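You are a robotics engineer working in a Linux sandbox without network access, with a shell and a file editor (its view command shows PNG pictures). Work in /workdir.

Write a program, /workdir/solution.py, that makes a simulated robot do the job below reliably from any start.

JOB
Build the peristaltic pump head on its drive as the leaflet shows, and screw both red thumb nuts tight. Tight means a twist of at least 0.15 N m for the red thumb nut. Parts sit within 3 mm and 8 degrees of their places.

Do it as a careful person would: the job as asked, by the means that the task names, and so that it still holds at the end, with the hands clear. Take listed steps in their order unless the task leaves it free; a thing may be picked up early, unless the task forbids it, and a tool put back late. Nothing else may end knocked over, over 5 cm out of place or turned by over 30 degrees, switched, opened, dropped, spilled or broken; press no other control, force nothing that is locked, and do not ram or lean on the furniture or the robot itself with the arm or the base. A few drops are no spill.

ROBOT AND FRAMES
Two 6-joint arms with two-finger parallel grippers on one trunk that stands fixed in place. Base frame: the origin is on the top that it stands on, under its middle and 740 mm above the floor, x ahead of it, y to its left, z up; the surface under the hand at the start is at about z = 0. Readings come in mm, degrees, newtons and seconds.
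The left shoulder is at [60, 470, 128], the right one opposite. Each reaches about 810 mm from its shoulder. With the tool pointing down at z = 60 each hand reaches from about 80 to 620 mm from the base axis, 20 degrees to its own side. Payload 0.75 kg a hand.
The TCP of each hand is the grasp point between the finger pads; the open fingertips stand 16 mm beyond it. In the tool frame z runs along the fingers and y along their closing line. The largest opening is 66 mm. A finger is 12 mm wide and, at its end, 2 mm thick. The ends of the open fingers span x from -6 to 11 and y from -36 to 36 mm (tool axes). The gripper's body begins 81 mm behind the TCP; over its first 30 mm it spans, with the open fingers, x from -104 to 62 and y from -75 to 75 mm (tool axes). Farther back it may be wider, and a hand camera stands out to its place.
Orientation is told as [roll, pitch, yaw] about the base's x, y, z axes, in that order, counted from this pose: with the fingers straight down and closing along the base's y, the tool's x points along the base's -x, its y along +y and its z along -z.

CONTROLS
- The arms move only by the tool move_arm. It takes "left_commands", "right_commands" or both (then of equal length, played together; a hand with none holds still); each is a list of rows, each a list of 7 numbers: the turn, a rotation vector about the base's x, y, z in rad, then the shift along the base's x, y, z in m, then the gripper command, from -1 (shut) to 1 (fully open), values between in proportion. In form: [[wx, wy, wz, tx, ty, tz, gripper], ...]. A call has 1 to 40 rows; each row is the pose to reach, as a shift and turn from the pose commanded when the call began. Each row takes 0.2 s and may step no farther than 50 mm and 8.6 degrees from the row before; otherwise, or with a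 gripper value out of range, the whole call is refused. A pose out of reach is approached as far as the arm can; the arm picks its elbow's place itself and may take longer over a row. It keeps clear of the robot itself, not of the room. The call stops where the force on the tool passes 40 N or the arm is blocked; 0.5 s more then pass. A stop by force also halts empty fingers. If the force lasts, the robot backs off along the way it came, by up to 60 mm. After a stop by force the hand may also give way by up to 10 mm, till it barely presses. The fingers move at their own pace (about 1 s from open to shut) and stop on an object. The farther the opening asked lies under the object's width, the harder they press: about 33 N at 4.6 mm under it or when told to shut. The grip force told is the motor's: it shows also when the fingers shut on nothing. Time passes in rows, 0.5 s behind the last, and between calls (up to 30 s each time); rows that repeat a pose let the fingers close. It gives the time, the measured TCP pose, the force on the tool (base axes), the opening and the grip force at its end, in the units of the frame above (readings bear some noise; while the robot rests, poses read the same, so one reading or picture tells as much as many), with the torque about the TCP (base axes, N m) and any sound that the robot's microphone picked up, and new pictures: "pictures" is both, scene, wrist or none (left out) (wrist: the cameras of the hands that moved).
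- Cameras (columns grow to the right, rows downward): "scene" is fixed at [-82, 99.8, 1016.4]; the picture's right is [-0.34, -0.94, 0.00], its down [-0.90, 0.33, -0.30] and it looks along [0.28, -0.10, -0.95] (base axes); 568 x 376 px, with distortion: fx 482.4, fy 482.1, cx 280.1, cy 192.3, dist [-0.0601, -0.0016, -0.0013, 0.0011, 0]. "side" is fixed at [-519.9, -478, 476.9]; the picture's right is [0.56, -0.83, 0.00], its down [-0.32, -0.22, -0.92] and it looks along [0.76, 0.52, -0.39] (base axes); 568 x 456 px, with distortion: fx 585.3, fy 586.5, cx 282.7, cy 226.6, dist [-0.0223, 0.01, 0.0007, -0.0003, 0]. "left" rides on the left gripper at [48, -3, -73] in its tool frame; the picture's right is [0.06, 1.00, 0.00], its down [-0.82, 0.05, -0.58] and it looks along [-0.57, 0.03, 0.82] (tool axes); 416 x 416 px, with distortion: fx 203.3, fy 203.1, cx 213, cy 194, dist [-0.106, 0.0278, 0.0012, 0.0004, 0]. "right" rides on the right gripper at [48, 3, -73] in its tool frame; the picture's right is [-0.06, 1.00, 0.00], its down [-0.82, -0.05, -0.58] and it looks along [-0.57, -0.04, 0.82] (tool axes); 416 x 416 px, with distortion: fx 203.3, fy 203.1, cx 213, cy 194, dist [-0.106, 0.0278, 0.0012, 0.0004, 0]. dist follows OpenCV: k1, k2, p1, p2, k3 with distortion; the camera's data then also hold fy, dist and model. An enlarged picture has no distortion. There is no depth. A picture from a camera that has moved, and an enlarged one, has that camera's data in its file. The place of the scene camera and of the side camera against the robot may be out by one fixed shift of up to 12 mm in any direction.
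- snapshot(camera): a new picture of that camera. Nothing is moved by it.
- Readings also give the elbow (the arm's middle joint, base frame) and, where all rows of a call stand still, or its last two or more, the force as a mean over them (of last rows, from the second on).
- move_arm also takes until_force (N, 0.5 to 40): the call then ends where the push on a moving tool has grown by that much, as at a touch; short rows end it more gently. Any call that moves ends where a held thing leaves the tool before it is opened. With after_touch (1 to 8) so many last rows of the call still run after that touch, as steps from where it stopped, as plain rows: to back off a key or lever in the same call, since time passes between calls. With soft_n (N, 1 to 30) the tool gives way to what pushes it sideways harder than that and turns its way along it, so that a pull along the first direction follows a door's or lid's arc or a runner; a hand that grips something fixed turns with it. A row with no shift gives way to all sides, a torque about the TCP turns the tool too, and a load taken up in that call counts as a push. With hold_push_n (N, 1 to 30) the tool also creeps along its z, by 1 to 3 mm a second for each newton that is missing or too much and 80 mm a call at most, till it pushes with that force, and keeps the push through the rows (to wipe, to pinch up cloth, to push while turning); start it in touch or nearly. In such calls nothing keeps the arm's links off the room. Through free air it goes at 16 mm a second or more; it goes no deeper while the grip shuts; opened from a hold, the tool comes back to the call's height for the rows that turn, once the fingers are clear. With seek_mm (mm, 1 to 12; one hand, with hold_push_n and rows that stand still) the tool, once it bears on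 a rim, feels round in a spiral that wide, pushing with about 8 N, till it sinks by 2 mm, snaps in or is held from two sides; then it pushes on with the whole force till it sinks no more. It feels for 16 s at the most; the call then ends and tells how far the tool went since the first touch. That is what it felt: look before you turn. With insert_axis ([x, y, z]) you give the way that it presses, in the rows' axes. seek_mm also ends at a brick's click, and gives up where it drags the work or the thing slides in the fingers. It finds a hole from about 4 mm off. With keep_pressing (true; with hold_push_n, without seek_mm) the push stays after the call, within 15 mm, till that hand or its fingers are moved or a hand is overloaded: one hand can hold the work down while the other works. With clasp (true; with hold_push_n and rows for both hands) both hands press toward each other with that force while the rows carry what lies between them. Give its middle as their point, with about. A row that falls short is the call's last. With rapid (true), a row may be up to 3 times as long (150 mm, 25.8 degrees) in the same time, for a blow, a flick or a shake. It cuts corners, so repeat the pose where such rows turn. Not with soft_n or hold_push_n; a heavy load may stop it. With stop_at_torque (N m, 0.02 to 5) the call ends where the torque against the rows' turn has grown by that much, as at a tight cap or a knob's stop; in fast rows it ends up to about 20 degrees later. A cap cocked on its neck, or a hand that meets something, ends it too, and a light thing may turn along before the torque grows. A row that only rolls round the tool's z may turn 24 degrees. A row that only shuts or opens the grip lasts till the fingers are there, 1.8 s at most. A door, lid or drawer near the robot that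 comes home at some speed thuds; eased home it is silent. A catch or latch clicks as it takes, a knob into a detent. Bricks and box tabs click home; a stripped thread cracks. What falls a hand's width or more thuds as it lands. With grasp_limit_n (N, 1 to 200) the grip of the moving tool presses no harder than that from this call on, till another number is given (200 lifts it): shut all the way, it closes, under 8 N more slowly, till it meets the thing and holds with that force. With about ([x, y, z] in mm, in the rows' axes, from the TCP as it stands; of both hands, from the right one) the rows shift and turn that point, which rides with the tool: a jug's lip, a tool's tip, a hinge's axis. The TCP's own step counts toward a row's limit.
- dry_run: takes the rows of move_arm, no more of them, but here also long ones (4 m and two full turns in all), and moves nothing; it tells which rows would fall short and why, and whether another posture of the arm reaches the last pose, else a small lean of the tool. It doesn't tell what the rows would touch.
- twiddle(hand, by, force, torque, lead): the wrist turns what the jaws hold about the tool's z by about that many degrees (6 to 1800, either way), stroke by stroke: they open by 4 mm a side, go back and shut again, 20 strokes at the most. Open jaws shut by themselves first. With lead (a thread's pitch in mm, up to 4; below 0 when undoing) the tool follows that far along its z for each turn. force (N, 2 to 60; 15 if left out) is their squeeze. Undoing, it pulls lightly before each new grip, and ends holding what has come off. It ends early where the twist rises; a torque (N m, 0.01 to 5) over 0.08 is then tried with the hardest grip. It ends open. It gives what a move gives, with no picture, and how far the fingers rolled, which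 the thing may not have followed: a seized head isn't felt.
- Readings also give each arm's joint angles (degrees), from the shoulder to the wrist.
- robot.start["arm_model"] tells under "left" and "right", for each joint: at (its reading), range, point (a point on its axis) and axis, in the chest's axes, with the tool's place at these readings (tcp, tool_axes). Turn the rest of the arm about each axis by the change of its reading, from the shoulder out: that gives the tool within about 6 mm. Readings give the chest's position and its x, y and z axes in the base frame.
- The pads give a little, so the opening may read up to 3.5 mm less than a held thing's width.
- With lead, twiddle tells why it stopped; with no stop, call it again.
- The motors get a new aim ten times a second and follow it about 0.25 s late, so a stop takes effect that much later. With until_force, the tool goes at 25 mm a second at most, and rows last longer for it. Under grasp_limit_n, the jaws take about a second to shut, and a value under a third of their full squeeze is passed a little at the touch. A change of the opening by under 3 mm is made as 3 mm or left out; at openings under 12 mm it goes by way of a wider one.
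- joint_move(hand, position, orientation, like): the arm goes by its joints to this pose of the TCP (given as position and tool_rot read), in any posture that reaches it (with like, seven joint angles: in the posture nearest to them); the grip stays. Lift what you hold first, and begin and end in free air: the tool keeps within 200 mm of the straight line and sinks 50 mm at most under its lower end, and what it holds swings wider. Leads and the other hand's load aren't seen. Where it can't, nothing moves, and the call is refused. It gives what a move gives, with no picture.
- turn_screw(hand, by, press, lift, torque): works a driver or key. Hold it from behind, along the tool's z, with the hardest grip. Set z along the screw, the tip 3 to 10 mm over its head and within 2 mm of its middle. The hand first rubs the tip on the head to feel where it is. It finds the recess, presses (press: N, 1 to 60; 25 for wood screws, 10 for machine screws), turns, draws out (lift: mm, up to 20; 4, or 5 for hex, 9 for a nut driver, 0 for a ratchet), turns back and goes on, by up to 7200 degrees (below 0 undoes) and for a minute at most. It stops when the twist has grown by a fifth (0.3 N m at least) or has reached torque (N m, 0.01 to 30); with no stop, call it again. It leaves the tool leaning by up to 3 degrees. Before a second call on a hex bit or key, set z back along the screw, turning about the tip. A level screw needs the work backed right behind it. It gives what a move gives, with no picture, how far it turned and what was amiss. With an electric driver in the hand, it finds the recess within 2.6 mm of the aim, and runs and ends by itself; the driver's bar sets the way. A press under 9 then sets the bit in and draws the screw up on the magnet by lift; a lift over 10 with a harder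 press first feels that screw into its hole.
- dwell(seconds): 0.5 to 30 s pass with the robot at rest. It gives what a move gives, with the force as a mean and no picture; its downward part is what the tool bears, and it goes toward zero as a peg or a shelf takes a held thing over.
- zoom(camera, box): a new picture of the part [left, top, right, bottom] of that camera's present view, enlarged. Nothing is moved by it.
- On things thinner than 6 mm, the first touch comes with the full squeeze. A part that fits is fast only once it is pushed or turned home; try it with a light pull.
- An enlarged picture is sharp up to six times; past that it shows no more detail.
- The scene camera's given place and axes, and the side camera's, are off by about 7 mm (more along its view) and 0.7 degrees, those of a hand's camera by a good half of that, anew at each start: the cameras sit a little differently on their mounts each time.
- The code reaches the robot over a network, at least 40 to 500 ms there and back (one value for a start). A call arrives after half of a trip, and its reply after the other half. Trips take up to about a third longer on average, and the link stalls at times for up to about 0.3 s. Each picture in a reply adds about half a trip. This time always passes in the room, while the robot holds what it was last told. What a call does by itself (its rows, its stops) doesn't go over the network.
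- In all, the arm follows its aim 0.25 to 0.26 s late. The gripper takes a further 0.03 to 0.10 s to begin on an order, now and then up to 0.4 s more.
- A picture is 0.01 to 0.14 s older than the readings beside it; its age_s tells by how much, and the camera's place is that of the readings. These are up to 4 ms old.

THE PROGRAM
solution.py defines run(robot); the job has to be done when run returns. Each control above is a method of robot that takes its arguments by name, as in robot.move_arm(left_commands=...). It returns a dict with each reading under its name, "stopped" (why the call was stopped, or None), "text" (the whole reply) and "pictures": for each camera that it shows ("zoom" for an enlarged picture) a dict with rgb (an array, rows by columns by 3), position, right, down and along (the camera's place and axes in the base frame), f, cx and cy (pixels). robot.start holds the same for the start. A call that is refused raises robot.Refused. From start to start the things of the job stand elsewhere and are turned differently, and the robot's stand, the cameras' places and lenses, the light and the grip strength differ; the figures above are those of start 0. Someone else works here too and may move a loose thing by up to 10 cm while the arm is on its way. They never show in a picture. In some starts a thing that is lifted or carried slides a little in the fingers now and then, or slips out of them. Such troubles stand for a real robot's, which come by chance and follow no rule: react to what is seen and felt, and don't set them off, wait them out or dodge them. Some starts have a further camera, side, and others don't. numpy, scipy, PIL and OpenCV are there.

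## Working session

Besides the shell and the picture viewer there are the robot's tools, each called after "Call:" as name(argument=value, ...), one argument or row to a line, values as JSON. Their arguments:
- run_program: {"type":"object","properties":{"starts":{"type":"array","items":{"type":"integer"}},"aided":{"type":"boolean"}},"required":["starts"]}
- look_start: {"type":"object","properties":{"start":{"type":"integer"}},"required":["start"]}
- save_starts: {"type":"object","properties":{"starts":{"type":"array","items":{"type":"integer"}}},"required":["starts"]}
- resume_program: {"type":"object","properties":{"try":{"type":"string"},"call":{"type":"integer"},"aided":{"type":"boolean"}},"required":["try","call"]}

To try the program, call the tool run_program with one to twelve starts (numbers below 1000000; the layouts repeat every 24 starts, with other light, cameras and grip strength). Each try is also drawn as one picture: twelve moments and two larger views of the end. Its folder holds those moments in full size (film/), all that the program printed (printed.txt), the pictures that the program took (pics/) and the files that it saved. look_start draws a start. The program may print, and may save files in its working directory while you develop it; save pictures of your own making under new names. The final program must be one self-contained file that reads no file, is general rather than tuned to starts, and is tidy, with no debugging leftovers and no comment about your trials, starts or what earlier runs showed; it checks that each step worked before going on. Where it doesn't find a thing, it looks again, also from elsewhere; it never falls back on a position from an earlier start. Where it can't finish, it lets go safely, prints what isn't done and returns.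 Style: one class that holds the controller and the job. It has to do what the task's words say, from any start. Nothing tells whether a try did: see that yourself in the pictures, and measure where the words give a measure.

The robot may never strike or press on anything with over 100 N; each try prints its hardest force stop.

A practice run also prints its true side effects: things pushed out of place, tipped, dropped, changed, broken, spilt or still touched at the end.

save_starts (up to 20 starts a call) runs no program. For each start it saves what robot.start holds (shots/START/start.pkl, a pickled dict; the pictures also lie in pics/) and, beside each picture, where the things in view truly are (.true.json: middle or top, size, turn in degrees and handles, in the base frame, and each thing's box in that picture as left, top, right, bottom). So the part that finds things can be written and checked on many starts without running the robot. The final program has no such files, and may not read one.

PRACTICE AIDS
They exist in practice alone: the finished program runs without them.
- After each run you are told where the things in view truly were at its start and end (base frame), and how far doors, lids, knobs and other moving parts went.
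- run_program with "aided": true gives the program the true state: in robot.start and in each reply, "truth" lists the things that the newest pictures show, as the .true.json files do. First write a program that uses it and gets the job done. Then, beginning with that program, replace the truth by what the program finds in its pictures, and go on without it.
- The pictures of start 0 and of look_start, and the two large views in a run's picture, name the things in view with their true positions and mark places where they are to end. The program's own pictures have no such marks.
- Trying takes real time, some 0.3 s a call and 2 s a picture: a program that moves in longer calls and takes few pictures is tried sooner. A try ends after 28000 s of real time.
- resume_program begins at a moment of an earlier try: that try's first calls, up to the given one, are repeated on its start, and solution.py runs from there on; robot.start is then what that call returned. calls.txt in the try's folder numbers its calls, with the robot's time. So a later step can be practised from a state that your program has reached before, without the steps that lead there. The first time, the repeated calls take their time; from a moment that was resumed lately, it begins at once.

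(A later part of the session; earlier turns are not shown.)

View /tmp/a.png

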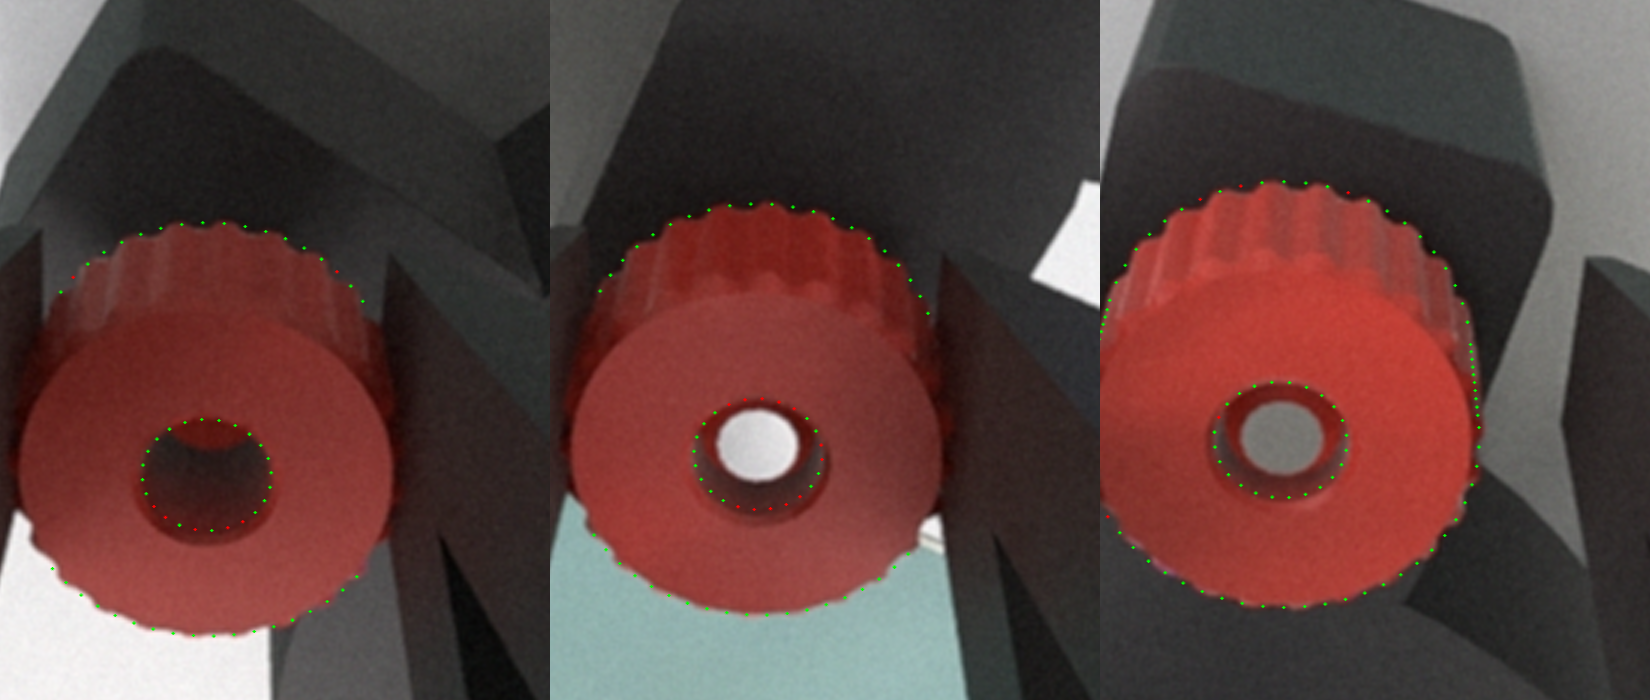

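```bash
cd /workdir && wc -l src/*.py && cat src/0_head.py src/a_vision.py src/b_parts.py
```

```text
   14 src/0_head.py
  360 src/a_vision.py
  156 src/b_parts.py
  254 src/c_arms.py
  158 src/d_finding.py
  155 src/e_planning.py
  489 src/m_control.py
 1586 total
"""Builds the peristaltic pump head on its drive and tightens both thumb nuts."""

from functools import lru_cache
from types import SimpleNamespace

import cv2
import numpy as np
from scipy.ndimage import gaussian_filter1d
from scipy.optimize import least_squares
from scipy.spatial.transform import Rotation

UP = np.array([0.0, 0.0, 1.0])


# ---------------------------------------------------------------- frames and cameras

def frame(rot=None, pos=(0.0, 0.0, 0.0)):
    """A 4 x 4 pose from a rotation matrix and a position."""
    pose = np.eye(4)
    if rot is not None:
        pose[:3, :3] = rot
    pose[:3, 3] = pos
    return pose


def turn(vector):
    return cv2.Rodrigues(np.array(vector, float))[0]


def turn_of(rot):
    return Rotation.from_matrix(rot).as_rotvec()


def about_z(degrees):
    return turn([0.0, 0.0, np.radians(degrees)])


def inverse(pose):
    return frame(pose[:3, :3].T, -pose[:3, :3].T @ pose[:3, 3])


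def carry(pose, points):
    return np.asarray(points, float) @ pose[:3, :3].T + pose[:3, 3]


def yaw_of(pose):
    return np.degrees(np.arctan2(pose[1, 0] - pose[0, 1], pose[0, 0] + pose[1, 1]))


def tilt_of(pose):
    return np.degrees(np.arccos(np.clip(pose[2, 2], -1.0, 1.0)))


def wrap(angle, period=360.0):
    return (angle + period / 2) % period - period / 2


def unit(vector):
    vector = np.asarray(vector, float)
    return vector / (np.linalg.norm(vector, axis=-1, keepdims=True) + 1e-12)


def cross(a, b):
    return np.array([a[1] * b[2] - a[2] * b[1], a[2] * b[0] - a[0] * b[2], a[0] * b[1] - a[1] * b[0]])


def swing_between(start, end):
    """The shortest turn from one direction to another."""
    axis = cross(start, end)
    return unit(axis) * np.arctan2(np.linalg.norm(axis), np.dot(start, end))


def gap(start, end):
    """The shift and the turn from one pose to another."""
    return np.concatenate([end[:3, 3] - start[:3, 3], turn_of(end[:3, :3] @ start[:3, :3].T)])


def view_of(picture):
    """A picture with its lens data and its camera's pose (columns: right, down, along)."""
    axes = np.column_stack([picture["right"], picture["down"], picture["along"]])
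    left, _, right = np.linalg.svd(axes)
    dist = picture.get("dist")
    return SimpleNamespace(
        rgb=np.asarray(picture["rgb"], np.float32), pose=frame(left @ right, picture["position"]),
        focal=np.array([picture["f"], picture.get("fy") or picture["f"]], float),
        centre=np.array([picture["cx"], picture["cy"]], float),
        dist=np.zeros(5) if dist is None else np.asarray(dist, float), screens=[], masks=None)


def project(view, points):
    """Pixels of points; those behind or far beside the camera land far outside the picture."""
    local = (np.asarray(points, float) - view.pose[:3, 3]) @ view.pose[:3, :3]
    depth = np.maximum(local[..., 2], 1e-3)
    x, y = np.clip(local[..., 0] / depth, -3, 3), np.clip(local[..., 1] / depth, -3, 3)
    k1, k2, p1, p2, k3 = view.dist
    r2 = np.minimum(x * x + y * y, 2.5)
    radial = 1 + r2 * (k1 + r2 * (k2 + r2 * k3))
    bent = np.stack([x * radial + 2 * p1 * x * y + p2 * (r2 + 2 * x * x),
                     y * radial + p1 * (r2 + 2 * y * y) + 2 * p2 * x * y], axis=-1)
    return bent * view.focal + view.centre


def rays(view, pixels):
    """Unit directions of the sight lines through pixels."""
    matrix = np.array([[view.focal[0], 0, view.centre[0]], [0, view.focal[1], view.centre[1]], [0, 0, 1]])
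    flat = cv2.undistortPoints(np.asarray(pixels, float).reshape(-1, 1, 2), matrix, view.dist).reshape(-1, 2)
    return unit(np.column_stack([flat, np.ones(len(flat))]) @ view.pose[:3, :3].T)


def on_level(view, pixels, height):
    """Where the sight lines through pixels meet a level plane."""
    ways = rays(view, pixels)
    return view.pose[:3, 3] + ways * ((height - view.pose[2, 3]) / np.minimum(ways[:, 2], -1e-3))[:, None]


def in_picture(view, pixels, margin=0.0):
    rows, columns = view.rgb.shape[:2]
    return ((pixels[..., 0] > margin) & (pixels[..., 0] < columns - 1 - margin)
            & (pixels[..., 1] > margin) & (pixels[..., 1] < rows - 1 - margin))


def sampled(image, pixels, border=cv2.BORDER_CONSTANT):
    """An image's values at a table of pixels."""
    return cv2.remap(image, pixels.astype(np.float32), None, cv2.INTER_LINEAR, borderMode=border)


# ---------------------------------------------------------------- shapes
# A shape is a set of edge samples, each with the normals of the two faces that meet there,
# plus the round walls whose outline depends on the viewpoint, and solids that hide things.
# An edge's tint is the colour direction in which the part stands out from its surroundings.
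# Wide searches use a rough shape without the fine detail, where there is one.

ANY, BLUE, RED, BRASS, DARK, LIGHT, GREY = range(7)
TINTS = np.array([[0, 0, 0], [0, -1, 1], [1, -1, 0], [1, 0, -1], [-0.3, -0.5, -0.2], [1, 0, 0], [2, -2, 0]], float)


def new_shape():
    return SimpleNamespace(edges=[], walls=[], solids=[], hollows=[], rough=None)


def solid(kind, z0, z1, bottom, top=None):
    """A box (x0, x1, y0, y1), a cone (x, y, radius) or a half ring (inner, outer), which may taper."""
    return kind, z0, z1, np.array(bottom, float), None if top is None else np.subtract(top, bottom)


def add_edge(shape, points, along, normal_a, normal_b, tint, crease):
    count = len(points)
    columns = [np.broadcast_to(np.asarray(v, float), (count, 3)) for v in (points, along, normal_a, normal_b)]
    shape.edges.append(np.column_stack(columns + [np.full(count, tint), np.full(count, float(crease))]))


def add_ring(shape, centre, before, corner, after, tint, crease=False, span=(0.0, 360.0)):
    """The circular edge at one corner (r, z) of a turned profile that has its material on the left."""
    count = int((24 if corner[0] < 6 else 56 if corner[0] < 15 else 112) * (span[1] - span[0]) / 360)
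    angle = np.radians(span[0] + (np.arange(count) + 0.5) * (span[1] - span[0]) / count)
    out = np.column_stack([np.cos(angle), np.sin(angle), np.zeros(count)])
    normals = []
    for start, end in ((before, corner), (corner, after)):
        step = unit(np.subtract(end, start))
        normals.append(out * step[1] - UP * step[0])
    add_edge(shape, out * corner[0] + [centre[0], centre[1], corner[1]], np.cross(UP, out), *normals, tint, crease)


def add_line(shape, start, end, normal_a, normal_b, tint, crease=False, pitch=2.0):
    start, end = np.asarray(start, float), np.asarray(end, float)
    count = int(max(4, round(np.linalg.norm(end - start) / pitch)))
    share = ((np.arange(count) + 0.5) / count)[:, None]
    add_edge(shape, start + share * (end - start), unit(end - start), normal_a, normal_b, tint, crease)


def add_turned(shape, centre, profile, tint, creases=(), bare=()):
    """An upright turned solid; its profile (r, z) runs from the bottom outward, up and back inward."""
    for i in range(1, len(profile) - 1):
        if i not in bare:
            add_ring(shape, centre, *profile[i - 1:i + 2], tint, i in creases)
    for (r0, z0), (r1, z1) in zip(profile, profile[1:]):
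        if z1 > z0:
            shape.solids.append(solid("cone", z0, z1, (*centre, r0), None if r0 == r1 else (*centre, r1)))
            if r0 == r1 and z1 - z0 > 3:
                shape.walls.append((centre[0], centre[1], r0, z0, z1, tint))


def add_pin(shape, centre, radius, foot, top, chamfer):
    profile = [(0, foot), (radius, foot), (radius, top - chamfer), (radius - chamfer, top), (0, top)]
    add_turned(shape, centre, profile, ANY, creases=(2, 3), bare=(1,))


def add_bore(shape, centre, radius, sink, top, tint=ANY):
    """The mouth of a countersunk hole."""
    profile = [(radius + 2 * sink, top), (radius + sink, top), (radius, top - sink), (radius, top - 2 * sink)]
    add_ring(shape, centre, *profile[1:], tint, True)
    shape.hollows.append(solid("cone", top - sink, top + 1e-3, (*centre, radius), (*centre, radius + sink)))


def distance(solids, points):
    """About how far points lie outside the solids; negative inside."""
    x, y, z = points[..., 0], points[..., 1], points[..., 2]
    least = np.full(x.shape, np.inf)
    for kind, z0, z1, size, taper in solids:
        if taper is not None:
            share = np.clip((z - z0) / (z1 - z0), 0, 1)
            size = [start + share * change if change else start for start, change in zip(size, taper)]
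        if kind == "box":
            aside = np.maximum(np.maximum(size[0] - x, x - size[1]), np.maximum(size[2] - y, y - size[3]))
        elif kind == "cone":
            aside = np.hypot(x - size[0], y - size[1]) - size[2]
        else:
            radius = np.hypot(x, y)
            aside = np.maximum(np.maximum(size[0] - radius, radius - size[1]), -y)
        least = np.minimum(least, np.maximum(aside, np.maximum(z0 - z, z - z1)))
    return least


def skin(solids, pitch):
    """Points on the solids' sides, about pitch apart."""
    def spaced(start, end, length):
        return np.linspace(start, end, int(np.ceil(length / pitch)) + 1)

    points = []
    for kind, z0, z1, bottom, taper in solids:
        for z in spaced(z0, z1, z1 - z0):
            size = bottom if taper is None else bottom + taper * (z - z0) / (z1 - z0)
            if kind == "box":
                xs, ys = spaced(*size[:2], size[1] - size[0]), spaced(*size[2:], size[3] - size[2])
                points += [(x, y, z) for x in xs for y in ys if z in (z0, z1) or x in size[:2] or y in size[2:]]
            elif kind == "cone":
                points += [(size[0] + size[2] * np.cos(a), size[1] + size[2] * np.sin(a), z)
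                           for a in spaced(0, 2 * np.pi, 2 * np.pi * size[2] + pitch)[1:]]
            else:
                points += [(r * np.cos(a), r * np.sin(a), z) for r in size for a in spaced(0, np.pi, np.pi * r)]
    return np.array(points)


def finished(shape, pitch=6.0):
    """The shape with its skin and the ball that holds it."""
    shape.skin = skin(shape.solids, pitch)
    shape.middle = (shape.skin.min(0) + shape.skin.max(0)) / 2
    shape.radius = np.linalg.norm(shape.skin - shape.middle, axis=1).max()
    return shape


def body(*solids, pitch=20.0):
    shape = new_shape()
    shape.solids += solids
    return finished(shape, pitch)


def outline(shape, eye):
    """Edge samples for an eye in the shape's frame: place, direction, outward normal, tint, and which count."""
    table = np.vstack(shape.edges)
    points, along, normal_a, normal_b = (table[:, i:i + 3] for i in (0, 3, 6, 9))
    sight = unit(eye - points)
    front_a, front_b = (normal_a * sight).sum(1), (normal_b * sight).sum(1)
    contour = front_a * front_b < 0
    counts = contour | ((table[:, 13] > 0) & (front_a > 0) & (front_b > 0))
    parts = [(points, along, normal_a + normal_b, np.where(contour, table[:, 12], ANY), counts)]
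    for x, y, radius, z0, z1, tint in shape.walls:
        toward = eye[:2] - (x, y)
        spread = np.arccos(min(1.0, radius / (np.linalg.norm(toward) + 1e-9)))
        for angle in np.arctan2(toward[1], toward[0]) + np.array([spread, -spread]):
            out = np.array([np.cos(angle), np.sin(angle), 0.0])
            heights = np.linspace(z0, z1, 12)[1:-1]
            each = np.ones((10, 1))
            parts.append((out * radius + [x, y, 0] + heights[:, None] * UP, each * UP, each * out,
                          np.full(10, tint), np.full(10, spread > 0.5)))
    points, along, out, tint, counts = (np.concatenate(column) for column in zip(*parts))
    return points, along, out, tint.astype(int), counts


SIGHT_STEPS = np.concatenate([np.arange(0.7, 8, 1.2), np.arange(9, 30, 2.0), np.arange(30, 90, 4.0)])


def self_hidden(shape, points, eye):
    if not shape.solids:
        return np.zeros(len(points), bool)
    path = points[:, None] + unit(eye - points)[:, None] * SIGHT_STEPS[SIGHT_STEPS < 2 * shape.radius, None]
    return ((distance(shape.solids, path) < -0.03) & (distance(shape.hollows, path) > 0.03)).any(1)


def screened(points, eye, screens):
    """Which points are hidden from an eye by screens, (shape, pose, margin) each."""
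    blocked = np.zeros(len(points), bool)
    ways, lengths = unit(eye - points), np.linalg.norm(eye - points, axis=1)
    for shape, pose, margin in screens:
        toward, radius = carry(pose, shape.middle) - points, shape.radius + margin
        along = (toward * ways).sum(1)
        near = ~blocked & (along > -radius) & (np.linalg.norm(toward - along[:, None] * ways, axis=1) < radius)
        if near.any():
            steps = np.clip(along[near, None] + np.arange(-radius, radius, 2.0), 0, lengths[near, None])
            path = points[near, None] + ways[near, None] * steps[..., None]
            blocked[near] = (distance(shape.solids, carry(inverse(pose), path)) < margin).any(1)
    return blocked


# ---------------------------------------------------------------- fitting shapes to pictures

def find_edges(view, pixels, normals, tints, reach):
    """Distance along each normal to the likeliest edge within reach, and that edge's strength."""
    steps = np.arange(-reach - 3, reach + 4, dtype=float)
    sideways = np.column_stack([-normals[:, 1], normals[:, 0]])
    lines = pixels[:, None] + steps[:, None] * normals[:, None]
    profile = sum(sampled(view.rgb, lines + shift * sideways[:, None], cv2.BORDER_REPLICATE)
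                  for shift in (-1.2, 0.0, 1.2)) / 3
    slopes = []
    for values in (np.log(profile + 14.0), profile):
        rise = -gaussian_filter1d(values, 0.9, axis=1, order=1, mode="nearest")
        tinted = np.einsum("nmc,nc->nm", rise, TINTS[tints])
        slopes.append(np.where((tints == ANY)[:, None], np.sqrt((rise ** 2).mean(2)), np.maximum(tinted, 0)))
    relative, plain = slopes
    peak = np.zeros(relative.shape, bool)
    peak[:, 3:-3] = (relative[:, 3:-3] >= relative[:, 2:-4]) & (relative[:, 3:-3] > relative[:, 4:-2])
    best = np.argmax(peak * np.sqrt(relative) * np.exp(-0.5 * (steps / (reach + 0.5)) ** 2), axis=1)
    each = np.arange(len(best))
    window = np.clip(best[:, None] + np.arange(-2, 3), 0, len(steps) - 1)
    mass = plain[each[:, None], window]
    mass = np.maximum(mass - 0.4 * mass.max(1, keepdims=True), 0) + 1e-9
    return (mass * steps[window]).sum(1) / mass.sum(1), relative[each, best] * peak[each, best]


def match_edges(shape, pose, view, reach, screens=()):
    """Pair the shape's visible edge samples with edges in a picture, within reach (mm)."""
    eye = carry(inverse(pose), view.pose[:3, 3])
    points, along, out, tints, counts = outline(shape, eye)
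    index = np.flatnonzero(counts & in_picture(view, project(view, carry(pose, points)), 5))
    index = index[~screened(carry(pose, points[index]), view.pose[:3, 3], [*screens, *view.screens])]
    index = index[~self_hidden(shape, points[index], eye)]
    if len(index) < 3:
        return None
    points, along, out, tints = points[index], along[index], out[index], tints[index]
    pixels = project(view, carry(pose, points))
    tangent = unit(project(view, carry(pose, points + 0.1 * along)) - pixels)
    normals = np.column_stack([tangent[:, 1], -tangent[:, 0]])
    normals *= np.where(((project(view, carry(pose, points + 0.1 * out)) - pixels) * normals).sum(1) < 0, -1, 1)[:, None]
    scale = view.focal[0] / np.median(np.linalg.norm(points - eye, axis=1))
    reach = int(np.clip(round(reach * scale), 2, 60))
    offsets, strength = find_edges(view, pixels, normals, tints, reach)
    return SimpleNamespace(view=view, points=points, normals=normals, reach=reach, slack=max(1.0, 0.3 * scale),
                           spots=pixels + offsets[:, None] * normals, weight=np.clip((strength - 0.008) / 0.03, 0, 1))


def misses(match, pose):
    return ((project(match.view, carry(pose, match.points)) - match.spots) * match.normals).sum(1)


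def nudged(pose, step):
    return frame(turn(step[3:]) @ pose[:3, :3], pose[:3, 3] + step[:3])


def fit_shape(shape, guess, view, reaches, spread, screens=()):
    """Fit a shape's pose to a picture, narrowing the search through reaches (mm).

    spread tells how well the guess is known: mm along, then degrees about, the three axes.
    The result's share is the part of the visible outline that lies on an edge in the picture.
    """
    pose = guess.copy()
    prior = 1 / np.concatenate([spread[:3], np.radians(spread[3:])])
    probes = np.diag([0.01] * 3 + [1e-4] * 3)
    for reach in reaches:
        match = match_edges(shape.rough if shape.rough and reach > 2.5 else shape, pose, view, reach, screens)
        if match is None:
            return SimpleNamespace(pose=guess, share=0.0, count=0, error=np.array(spread, float), match=None)
        miss = misses(match, pose)
        slope = np.column_stack([(misses(match, nudged(pose, probe)) - miss) / probe.sum() for probe in probes])
        for narrowing in (0.6, 0.4, 0.25, 0.2):
            width = max(0.6, narrowing * match.reach)
            weight = match.weight / (1 + (miss / (1.5 * width)) ** 2) ** 2 / (2.5 * width) ** 2
            firmness = np.diag(prior ** 2) + slope.T @ (slope * weight[:, None])
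            pose = nudged(pose, np.linalg.solve(firmness, -prior ** 2 * gap(guess, pose) - slope.T @ (weight * miss)))
            miss = misses(match, pose)
    good = (np.abs(miss) < match.slack) & (match.weight > 0.25)
    error = np.sqrt(np.diag(np.linalg.inv(firmness))) * np.array([1, 1, 1] + [180 / np.pi] * 3)
    return SimpleNamespace(pose=pose, share=good.mean(), count=int(good.sum()), error=error, match=match)


# ---------------------------------------------------------------- the parts (mm)

DECK = 66.0                      # height of the drive's top
COLLAR, SHAFT_TOP, STUD_TOP = DECK + 3.2, DECK + 49.7, DECK + 36.2
STUD, DOWELS = (0.0, 64.0), ((42.0, -26.0), (-42.0, -26.0))
PINS = ((21.0, 0.0), (0.0, 21.0), (-21.0, 0.0), (0.0, -21.0))
ROTOR_DISC, ROTOR_HUB, ROTOR_PIN = 6.0, 25.7, 32.0
SLAB = 6.0                       # height of the rest's slab


def disc_shape(radius, height, chamfer, tint):
    shape = new_shape()
    profile = [(0, 0), (radius - chamfer, 0), (radius, chamfer), (radius, height - chamfer),
               (radius - chamfer, height), (0, height)]
    add_turned(shape, (0, 0), profile, tint, creases=(3,))
    return finished(shape)


def rotor_shape():
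    shape = disc_shape(29.0, ROTOR_DISC, 0.5, BLUE)
    shape.rough = disc_shape(29.0, ROTOR_DISC, 0.5, BLUE)
    add_turned(shape, (0, 0), [(0, ROTOR_DISC), (10.5, ROTOR_DISC), (10.5, ROTOR_HUB), (0, ROTOR_HUB)],
               ANY, creases=(2,), bare=(1,))
    shape.walls.pop()
    for quarter, pin in enumerate(PINS):
        add_pin(shape, pin, 2.5, ROTOR_DISC, ROTOR_PIN, 1.0)
        side = about_z(90 * quarter)
        add_line(shape, side @ [5.3, -4.5, ROTOR_HUB], side @ [5.3, 4.5, ROTOR_HUB], UP, -side[:, 0], ANY, True, 1.0)
    return finished(shape)


def plate_shape():
    shape = disc_shape(29.0, 8.0, 0.47, BLUE)
    shape.rough = disc_shape(29.0, 8.0, 0.47, BLUE)
    for pin in PINS:
        add_bore(shape, pin, 2.92, 0.95, 8.0)
    add_bore(shape, (0, 0), 3.42, 0.95, 8.0)
    return finished(shape)


def roller_shape():
    shape = disc_shape(8.0, 19.0, 0.6, LIGHT)
    add_bore(shape, (0, 0), 2.73, 1.03, 19.0)
    return finished(shape)


def nut_shape():
    shape = new_shape()
    add_turned(shape, (0, 0), [(0, 0), (7.0, 0), (7.0, 4.5), (10.0, 4.5), (10.0, 14.0), (0, 14.0)], RED, bare=(2,))
    add_bore(shape, (0, 0), 3.35, 0.4, 14.0)
    return finished(shape)


def cassette_shape():
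    shape = new_shape()
    outer, inner, height, foot = 49.0, 35.0, 26.0, -35.9
    for level, face, profile in ((height, UP, [(outer, 0), (outer, height), (0, height)]),
                                 (0.0, -UP, [(0, 0), (outer, 0), (outer, height)])):
        on_top = level > 0
        add_line(shape, (-9, 76, level), (9, 76, level), face, (0, 1, 0), DARK, on_top)
        for side, span in ((1, (0, 74)), (-1, (106, 180))):
            add_ring(shape, (0, 0), *profile, DARK, on_top, span)
            add_line(shape, (side * outer, foot, level), (side * outer, 0, level), face, (side, 0, 0), DARK, on_top)
            add_line(shape, (side * 12, 49, level), (side * 12, 72, level), face, (side, 0, 0), DARK, on_top)
            add_line(shape, (side * 48, foot, level), (side * 37, foot, level), face, (0, -1, 0), DARK, on_top)
    add_ring(shape, (0, 0), (outer, height), (inner, height), (inner, 0), ANY, True, (0, 180))
    for side, dowel in zip((1, -1), DOWELS):
        add_line(shape, (side * inner, -30, height), (side * inner, 0, height), UP, (-side, 0, 0), ANY, True)
        add_line(shape, (side * outer, foot, 1), (side * outer, foot, 25), (0, -1, 0), (side, 0, 0), DARK)
        add_bore(shape, dowel, 2.91, 1.0, height)
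        shape.solids += [solid("box", 0, height, (*sorted((side * inner, side * outer)), foot, 0)),
                         solid("box", 12, 23, (*sorted((side * 28.5, side * inner)), foot - 14, 0))]
    add_bore(shape, STUD, 3.35, 1.0, height)
    shape.solids += [solid("arc", 0, height, (inner, outer)), solid("arc", 12, 20, (28.5, inner)),
                     solid("box", 0, height, (-12, 12, 40, 76))]
    return finished(shape)


def housing_shape(profile):
    """The drive's box and collar; the profile (half width, z) runs from the bottom outward, up and back inward."""
    shape = new_shape()
    for quarter in range(4):
        out, along = about_z(90 * quarter).T[:2]
        for before, corner, after in zip(profile, profile[1:], profile[2:]):
            middle = out * (corner[0] + 6 * (quarter % 2)) + (0, 14, corner[1])
            normals = [out * step[1] - UP * step[0] for step in unit(np.diff([before, corner, after], axis=0))]
            on_deck = corner[1] == DECK
            add_line(shape, middle - 62 * along, middle + 62 * along, *normals, ANY if on_deck else GREY, on_deck, 3.0)
    add_turned(shape, (0, 0), [(0, DECK), (10.7, DECK), (10.7, COLLAR - 0.3), (10.4, COLLAR), (0, COLLAR)], BRASS)
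    return shape


def drive_shape():
    """The drive, with its origin on the table under the shaft and its y toward the stud."""
    shape = housing_shape([(0, 5), (68, 5), (70, 9), (70, 59.5), (69.2, 61.6), (66.1, 64), (66.1, DECK), (0, DECK)])
    shape.rough = finished(housing_shape([(0, 5), (69.5, 5), (69, 63), (0, 63)]))
    square, taper = DECK + 23.3, DECK + 26.2
    for quarter in range(4):
        side = about_z(90 * quarter)
        slope = side @ unit([2.9, 0, 1.8])
        add_line(shape, side @ [4.95, 4.95, COLLAR + 1], side @ [4.95, 4.95, square - 1], side[:, 0], side[:, 1], ANY, True)
        add_line(shape, side @ [4.95, -4, square], side @ [4.95, 4, square], side[:, 0], slope, ANY, True)
        add_line(shape, side @ [4.95, -4, COLLAR], side @ [4.95, 4, COLLAR], side[:, 0], UP, ANY, True)
    shape.solids += [solid("box", 9, 59.5, (-70, 70, -62, 90)), solid("box", 5, DECK, (-66, 66, -58, 86)),
                     solid("box", COLLAR, square, (-4.95, 4.95, -4.95, 4.95)),
                     solid("box", square, taper, (-3.2, 3.2, -3.2, 3.2))]
    add_pin(shape, (0, 0), 2.93, taper, SHAFT_TOP, 1.0)
    add_pin(shape, STUD, 2.93, DECK, STUD_TOP, 1.0)
    for dowel in DOWELS:
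        add_pin(shape, dowel, 2.35, DECK, DECK + 14, 0.8)
    return finished(shape)


def mast_shape():
    """The robot's own trunk."""
    shape = new_shape()
    add_turned(shape, (0, 0), [(0, 0), (48, 0), (48, 45), (0, 45)], GREY)
    shape.solids += [solid("cone", 45, 105, (0, 0, 46), (0, 0, 36)), solid("cone", 105, 500, (0, 0, 23), (-150, 0, 23))]
    return finished(shape, 20.0)


def rest_shape():
    """The slab with two pedestals that the plate lies on."""
    shape = new_shape()
    for quarter in range(4):
        (out, along), (half, length) = about_z(90 * quarter).T[:2], ((84, 42), (42, 84))[quarter % 2]
        for level, face in ((0.0, -UP), (SLAB, UP)):
            middle = half * out + level * UP
            add_line(shape, middle - (length - 4) * along, middle + (length - 4) * along, out, face, GREY, pitch=4.0)
    shape.solids += [solid("box", 0, SLAB, (-84, 84, -42, 42))] + [solid("cone", SLAB, 18, (x, 0, 15)) for x in (44, -44)]
    return finished(shape, 20.0)


SHAPES = {
    "rotor": rotor_shape(), "plate": plate_shape(), "roller": roller_shape(), "nut": nut_shape(),
    "cassette": cassette_shape(), "drive": drive_shape(), "mast": mast_shape(), "rest": rest_shape(),
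    "leaflet": body(solid("box", 0, 265, (-210, 210, -96, 96), (-210, 210, 48, 96))),
    "arm foot": body(solid("cone", 0, 22, (0, 0, 110)), solid("cone", 22, 85, (0, 0, 72)),
                     solid("cone", 85, 175, (0, 0, 50))),
    "guard": body(solid("cone", 0, 88, (0, 0, 120))),       # round an arm's foot, where the robot may refuse to go
}


def new_thing(kind, pose, doubt=0.0, loose=False):
    """Something in the room; doubt tells by how much (mm) it may be out of that pose."""
    return SimpleNamespace(kind=kind, shape=SHAPES[kind], pose=pose, doubt=doubt, loose=loose, barred=[])


def middle_of(thing):
    return carry(thing.pose, thing.shape.middle)


def lowest(shape, pose):
    return carry(pose, shape.skin)[:, 2].min()
```

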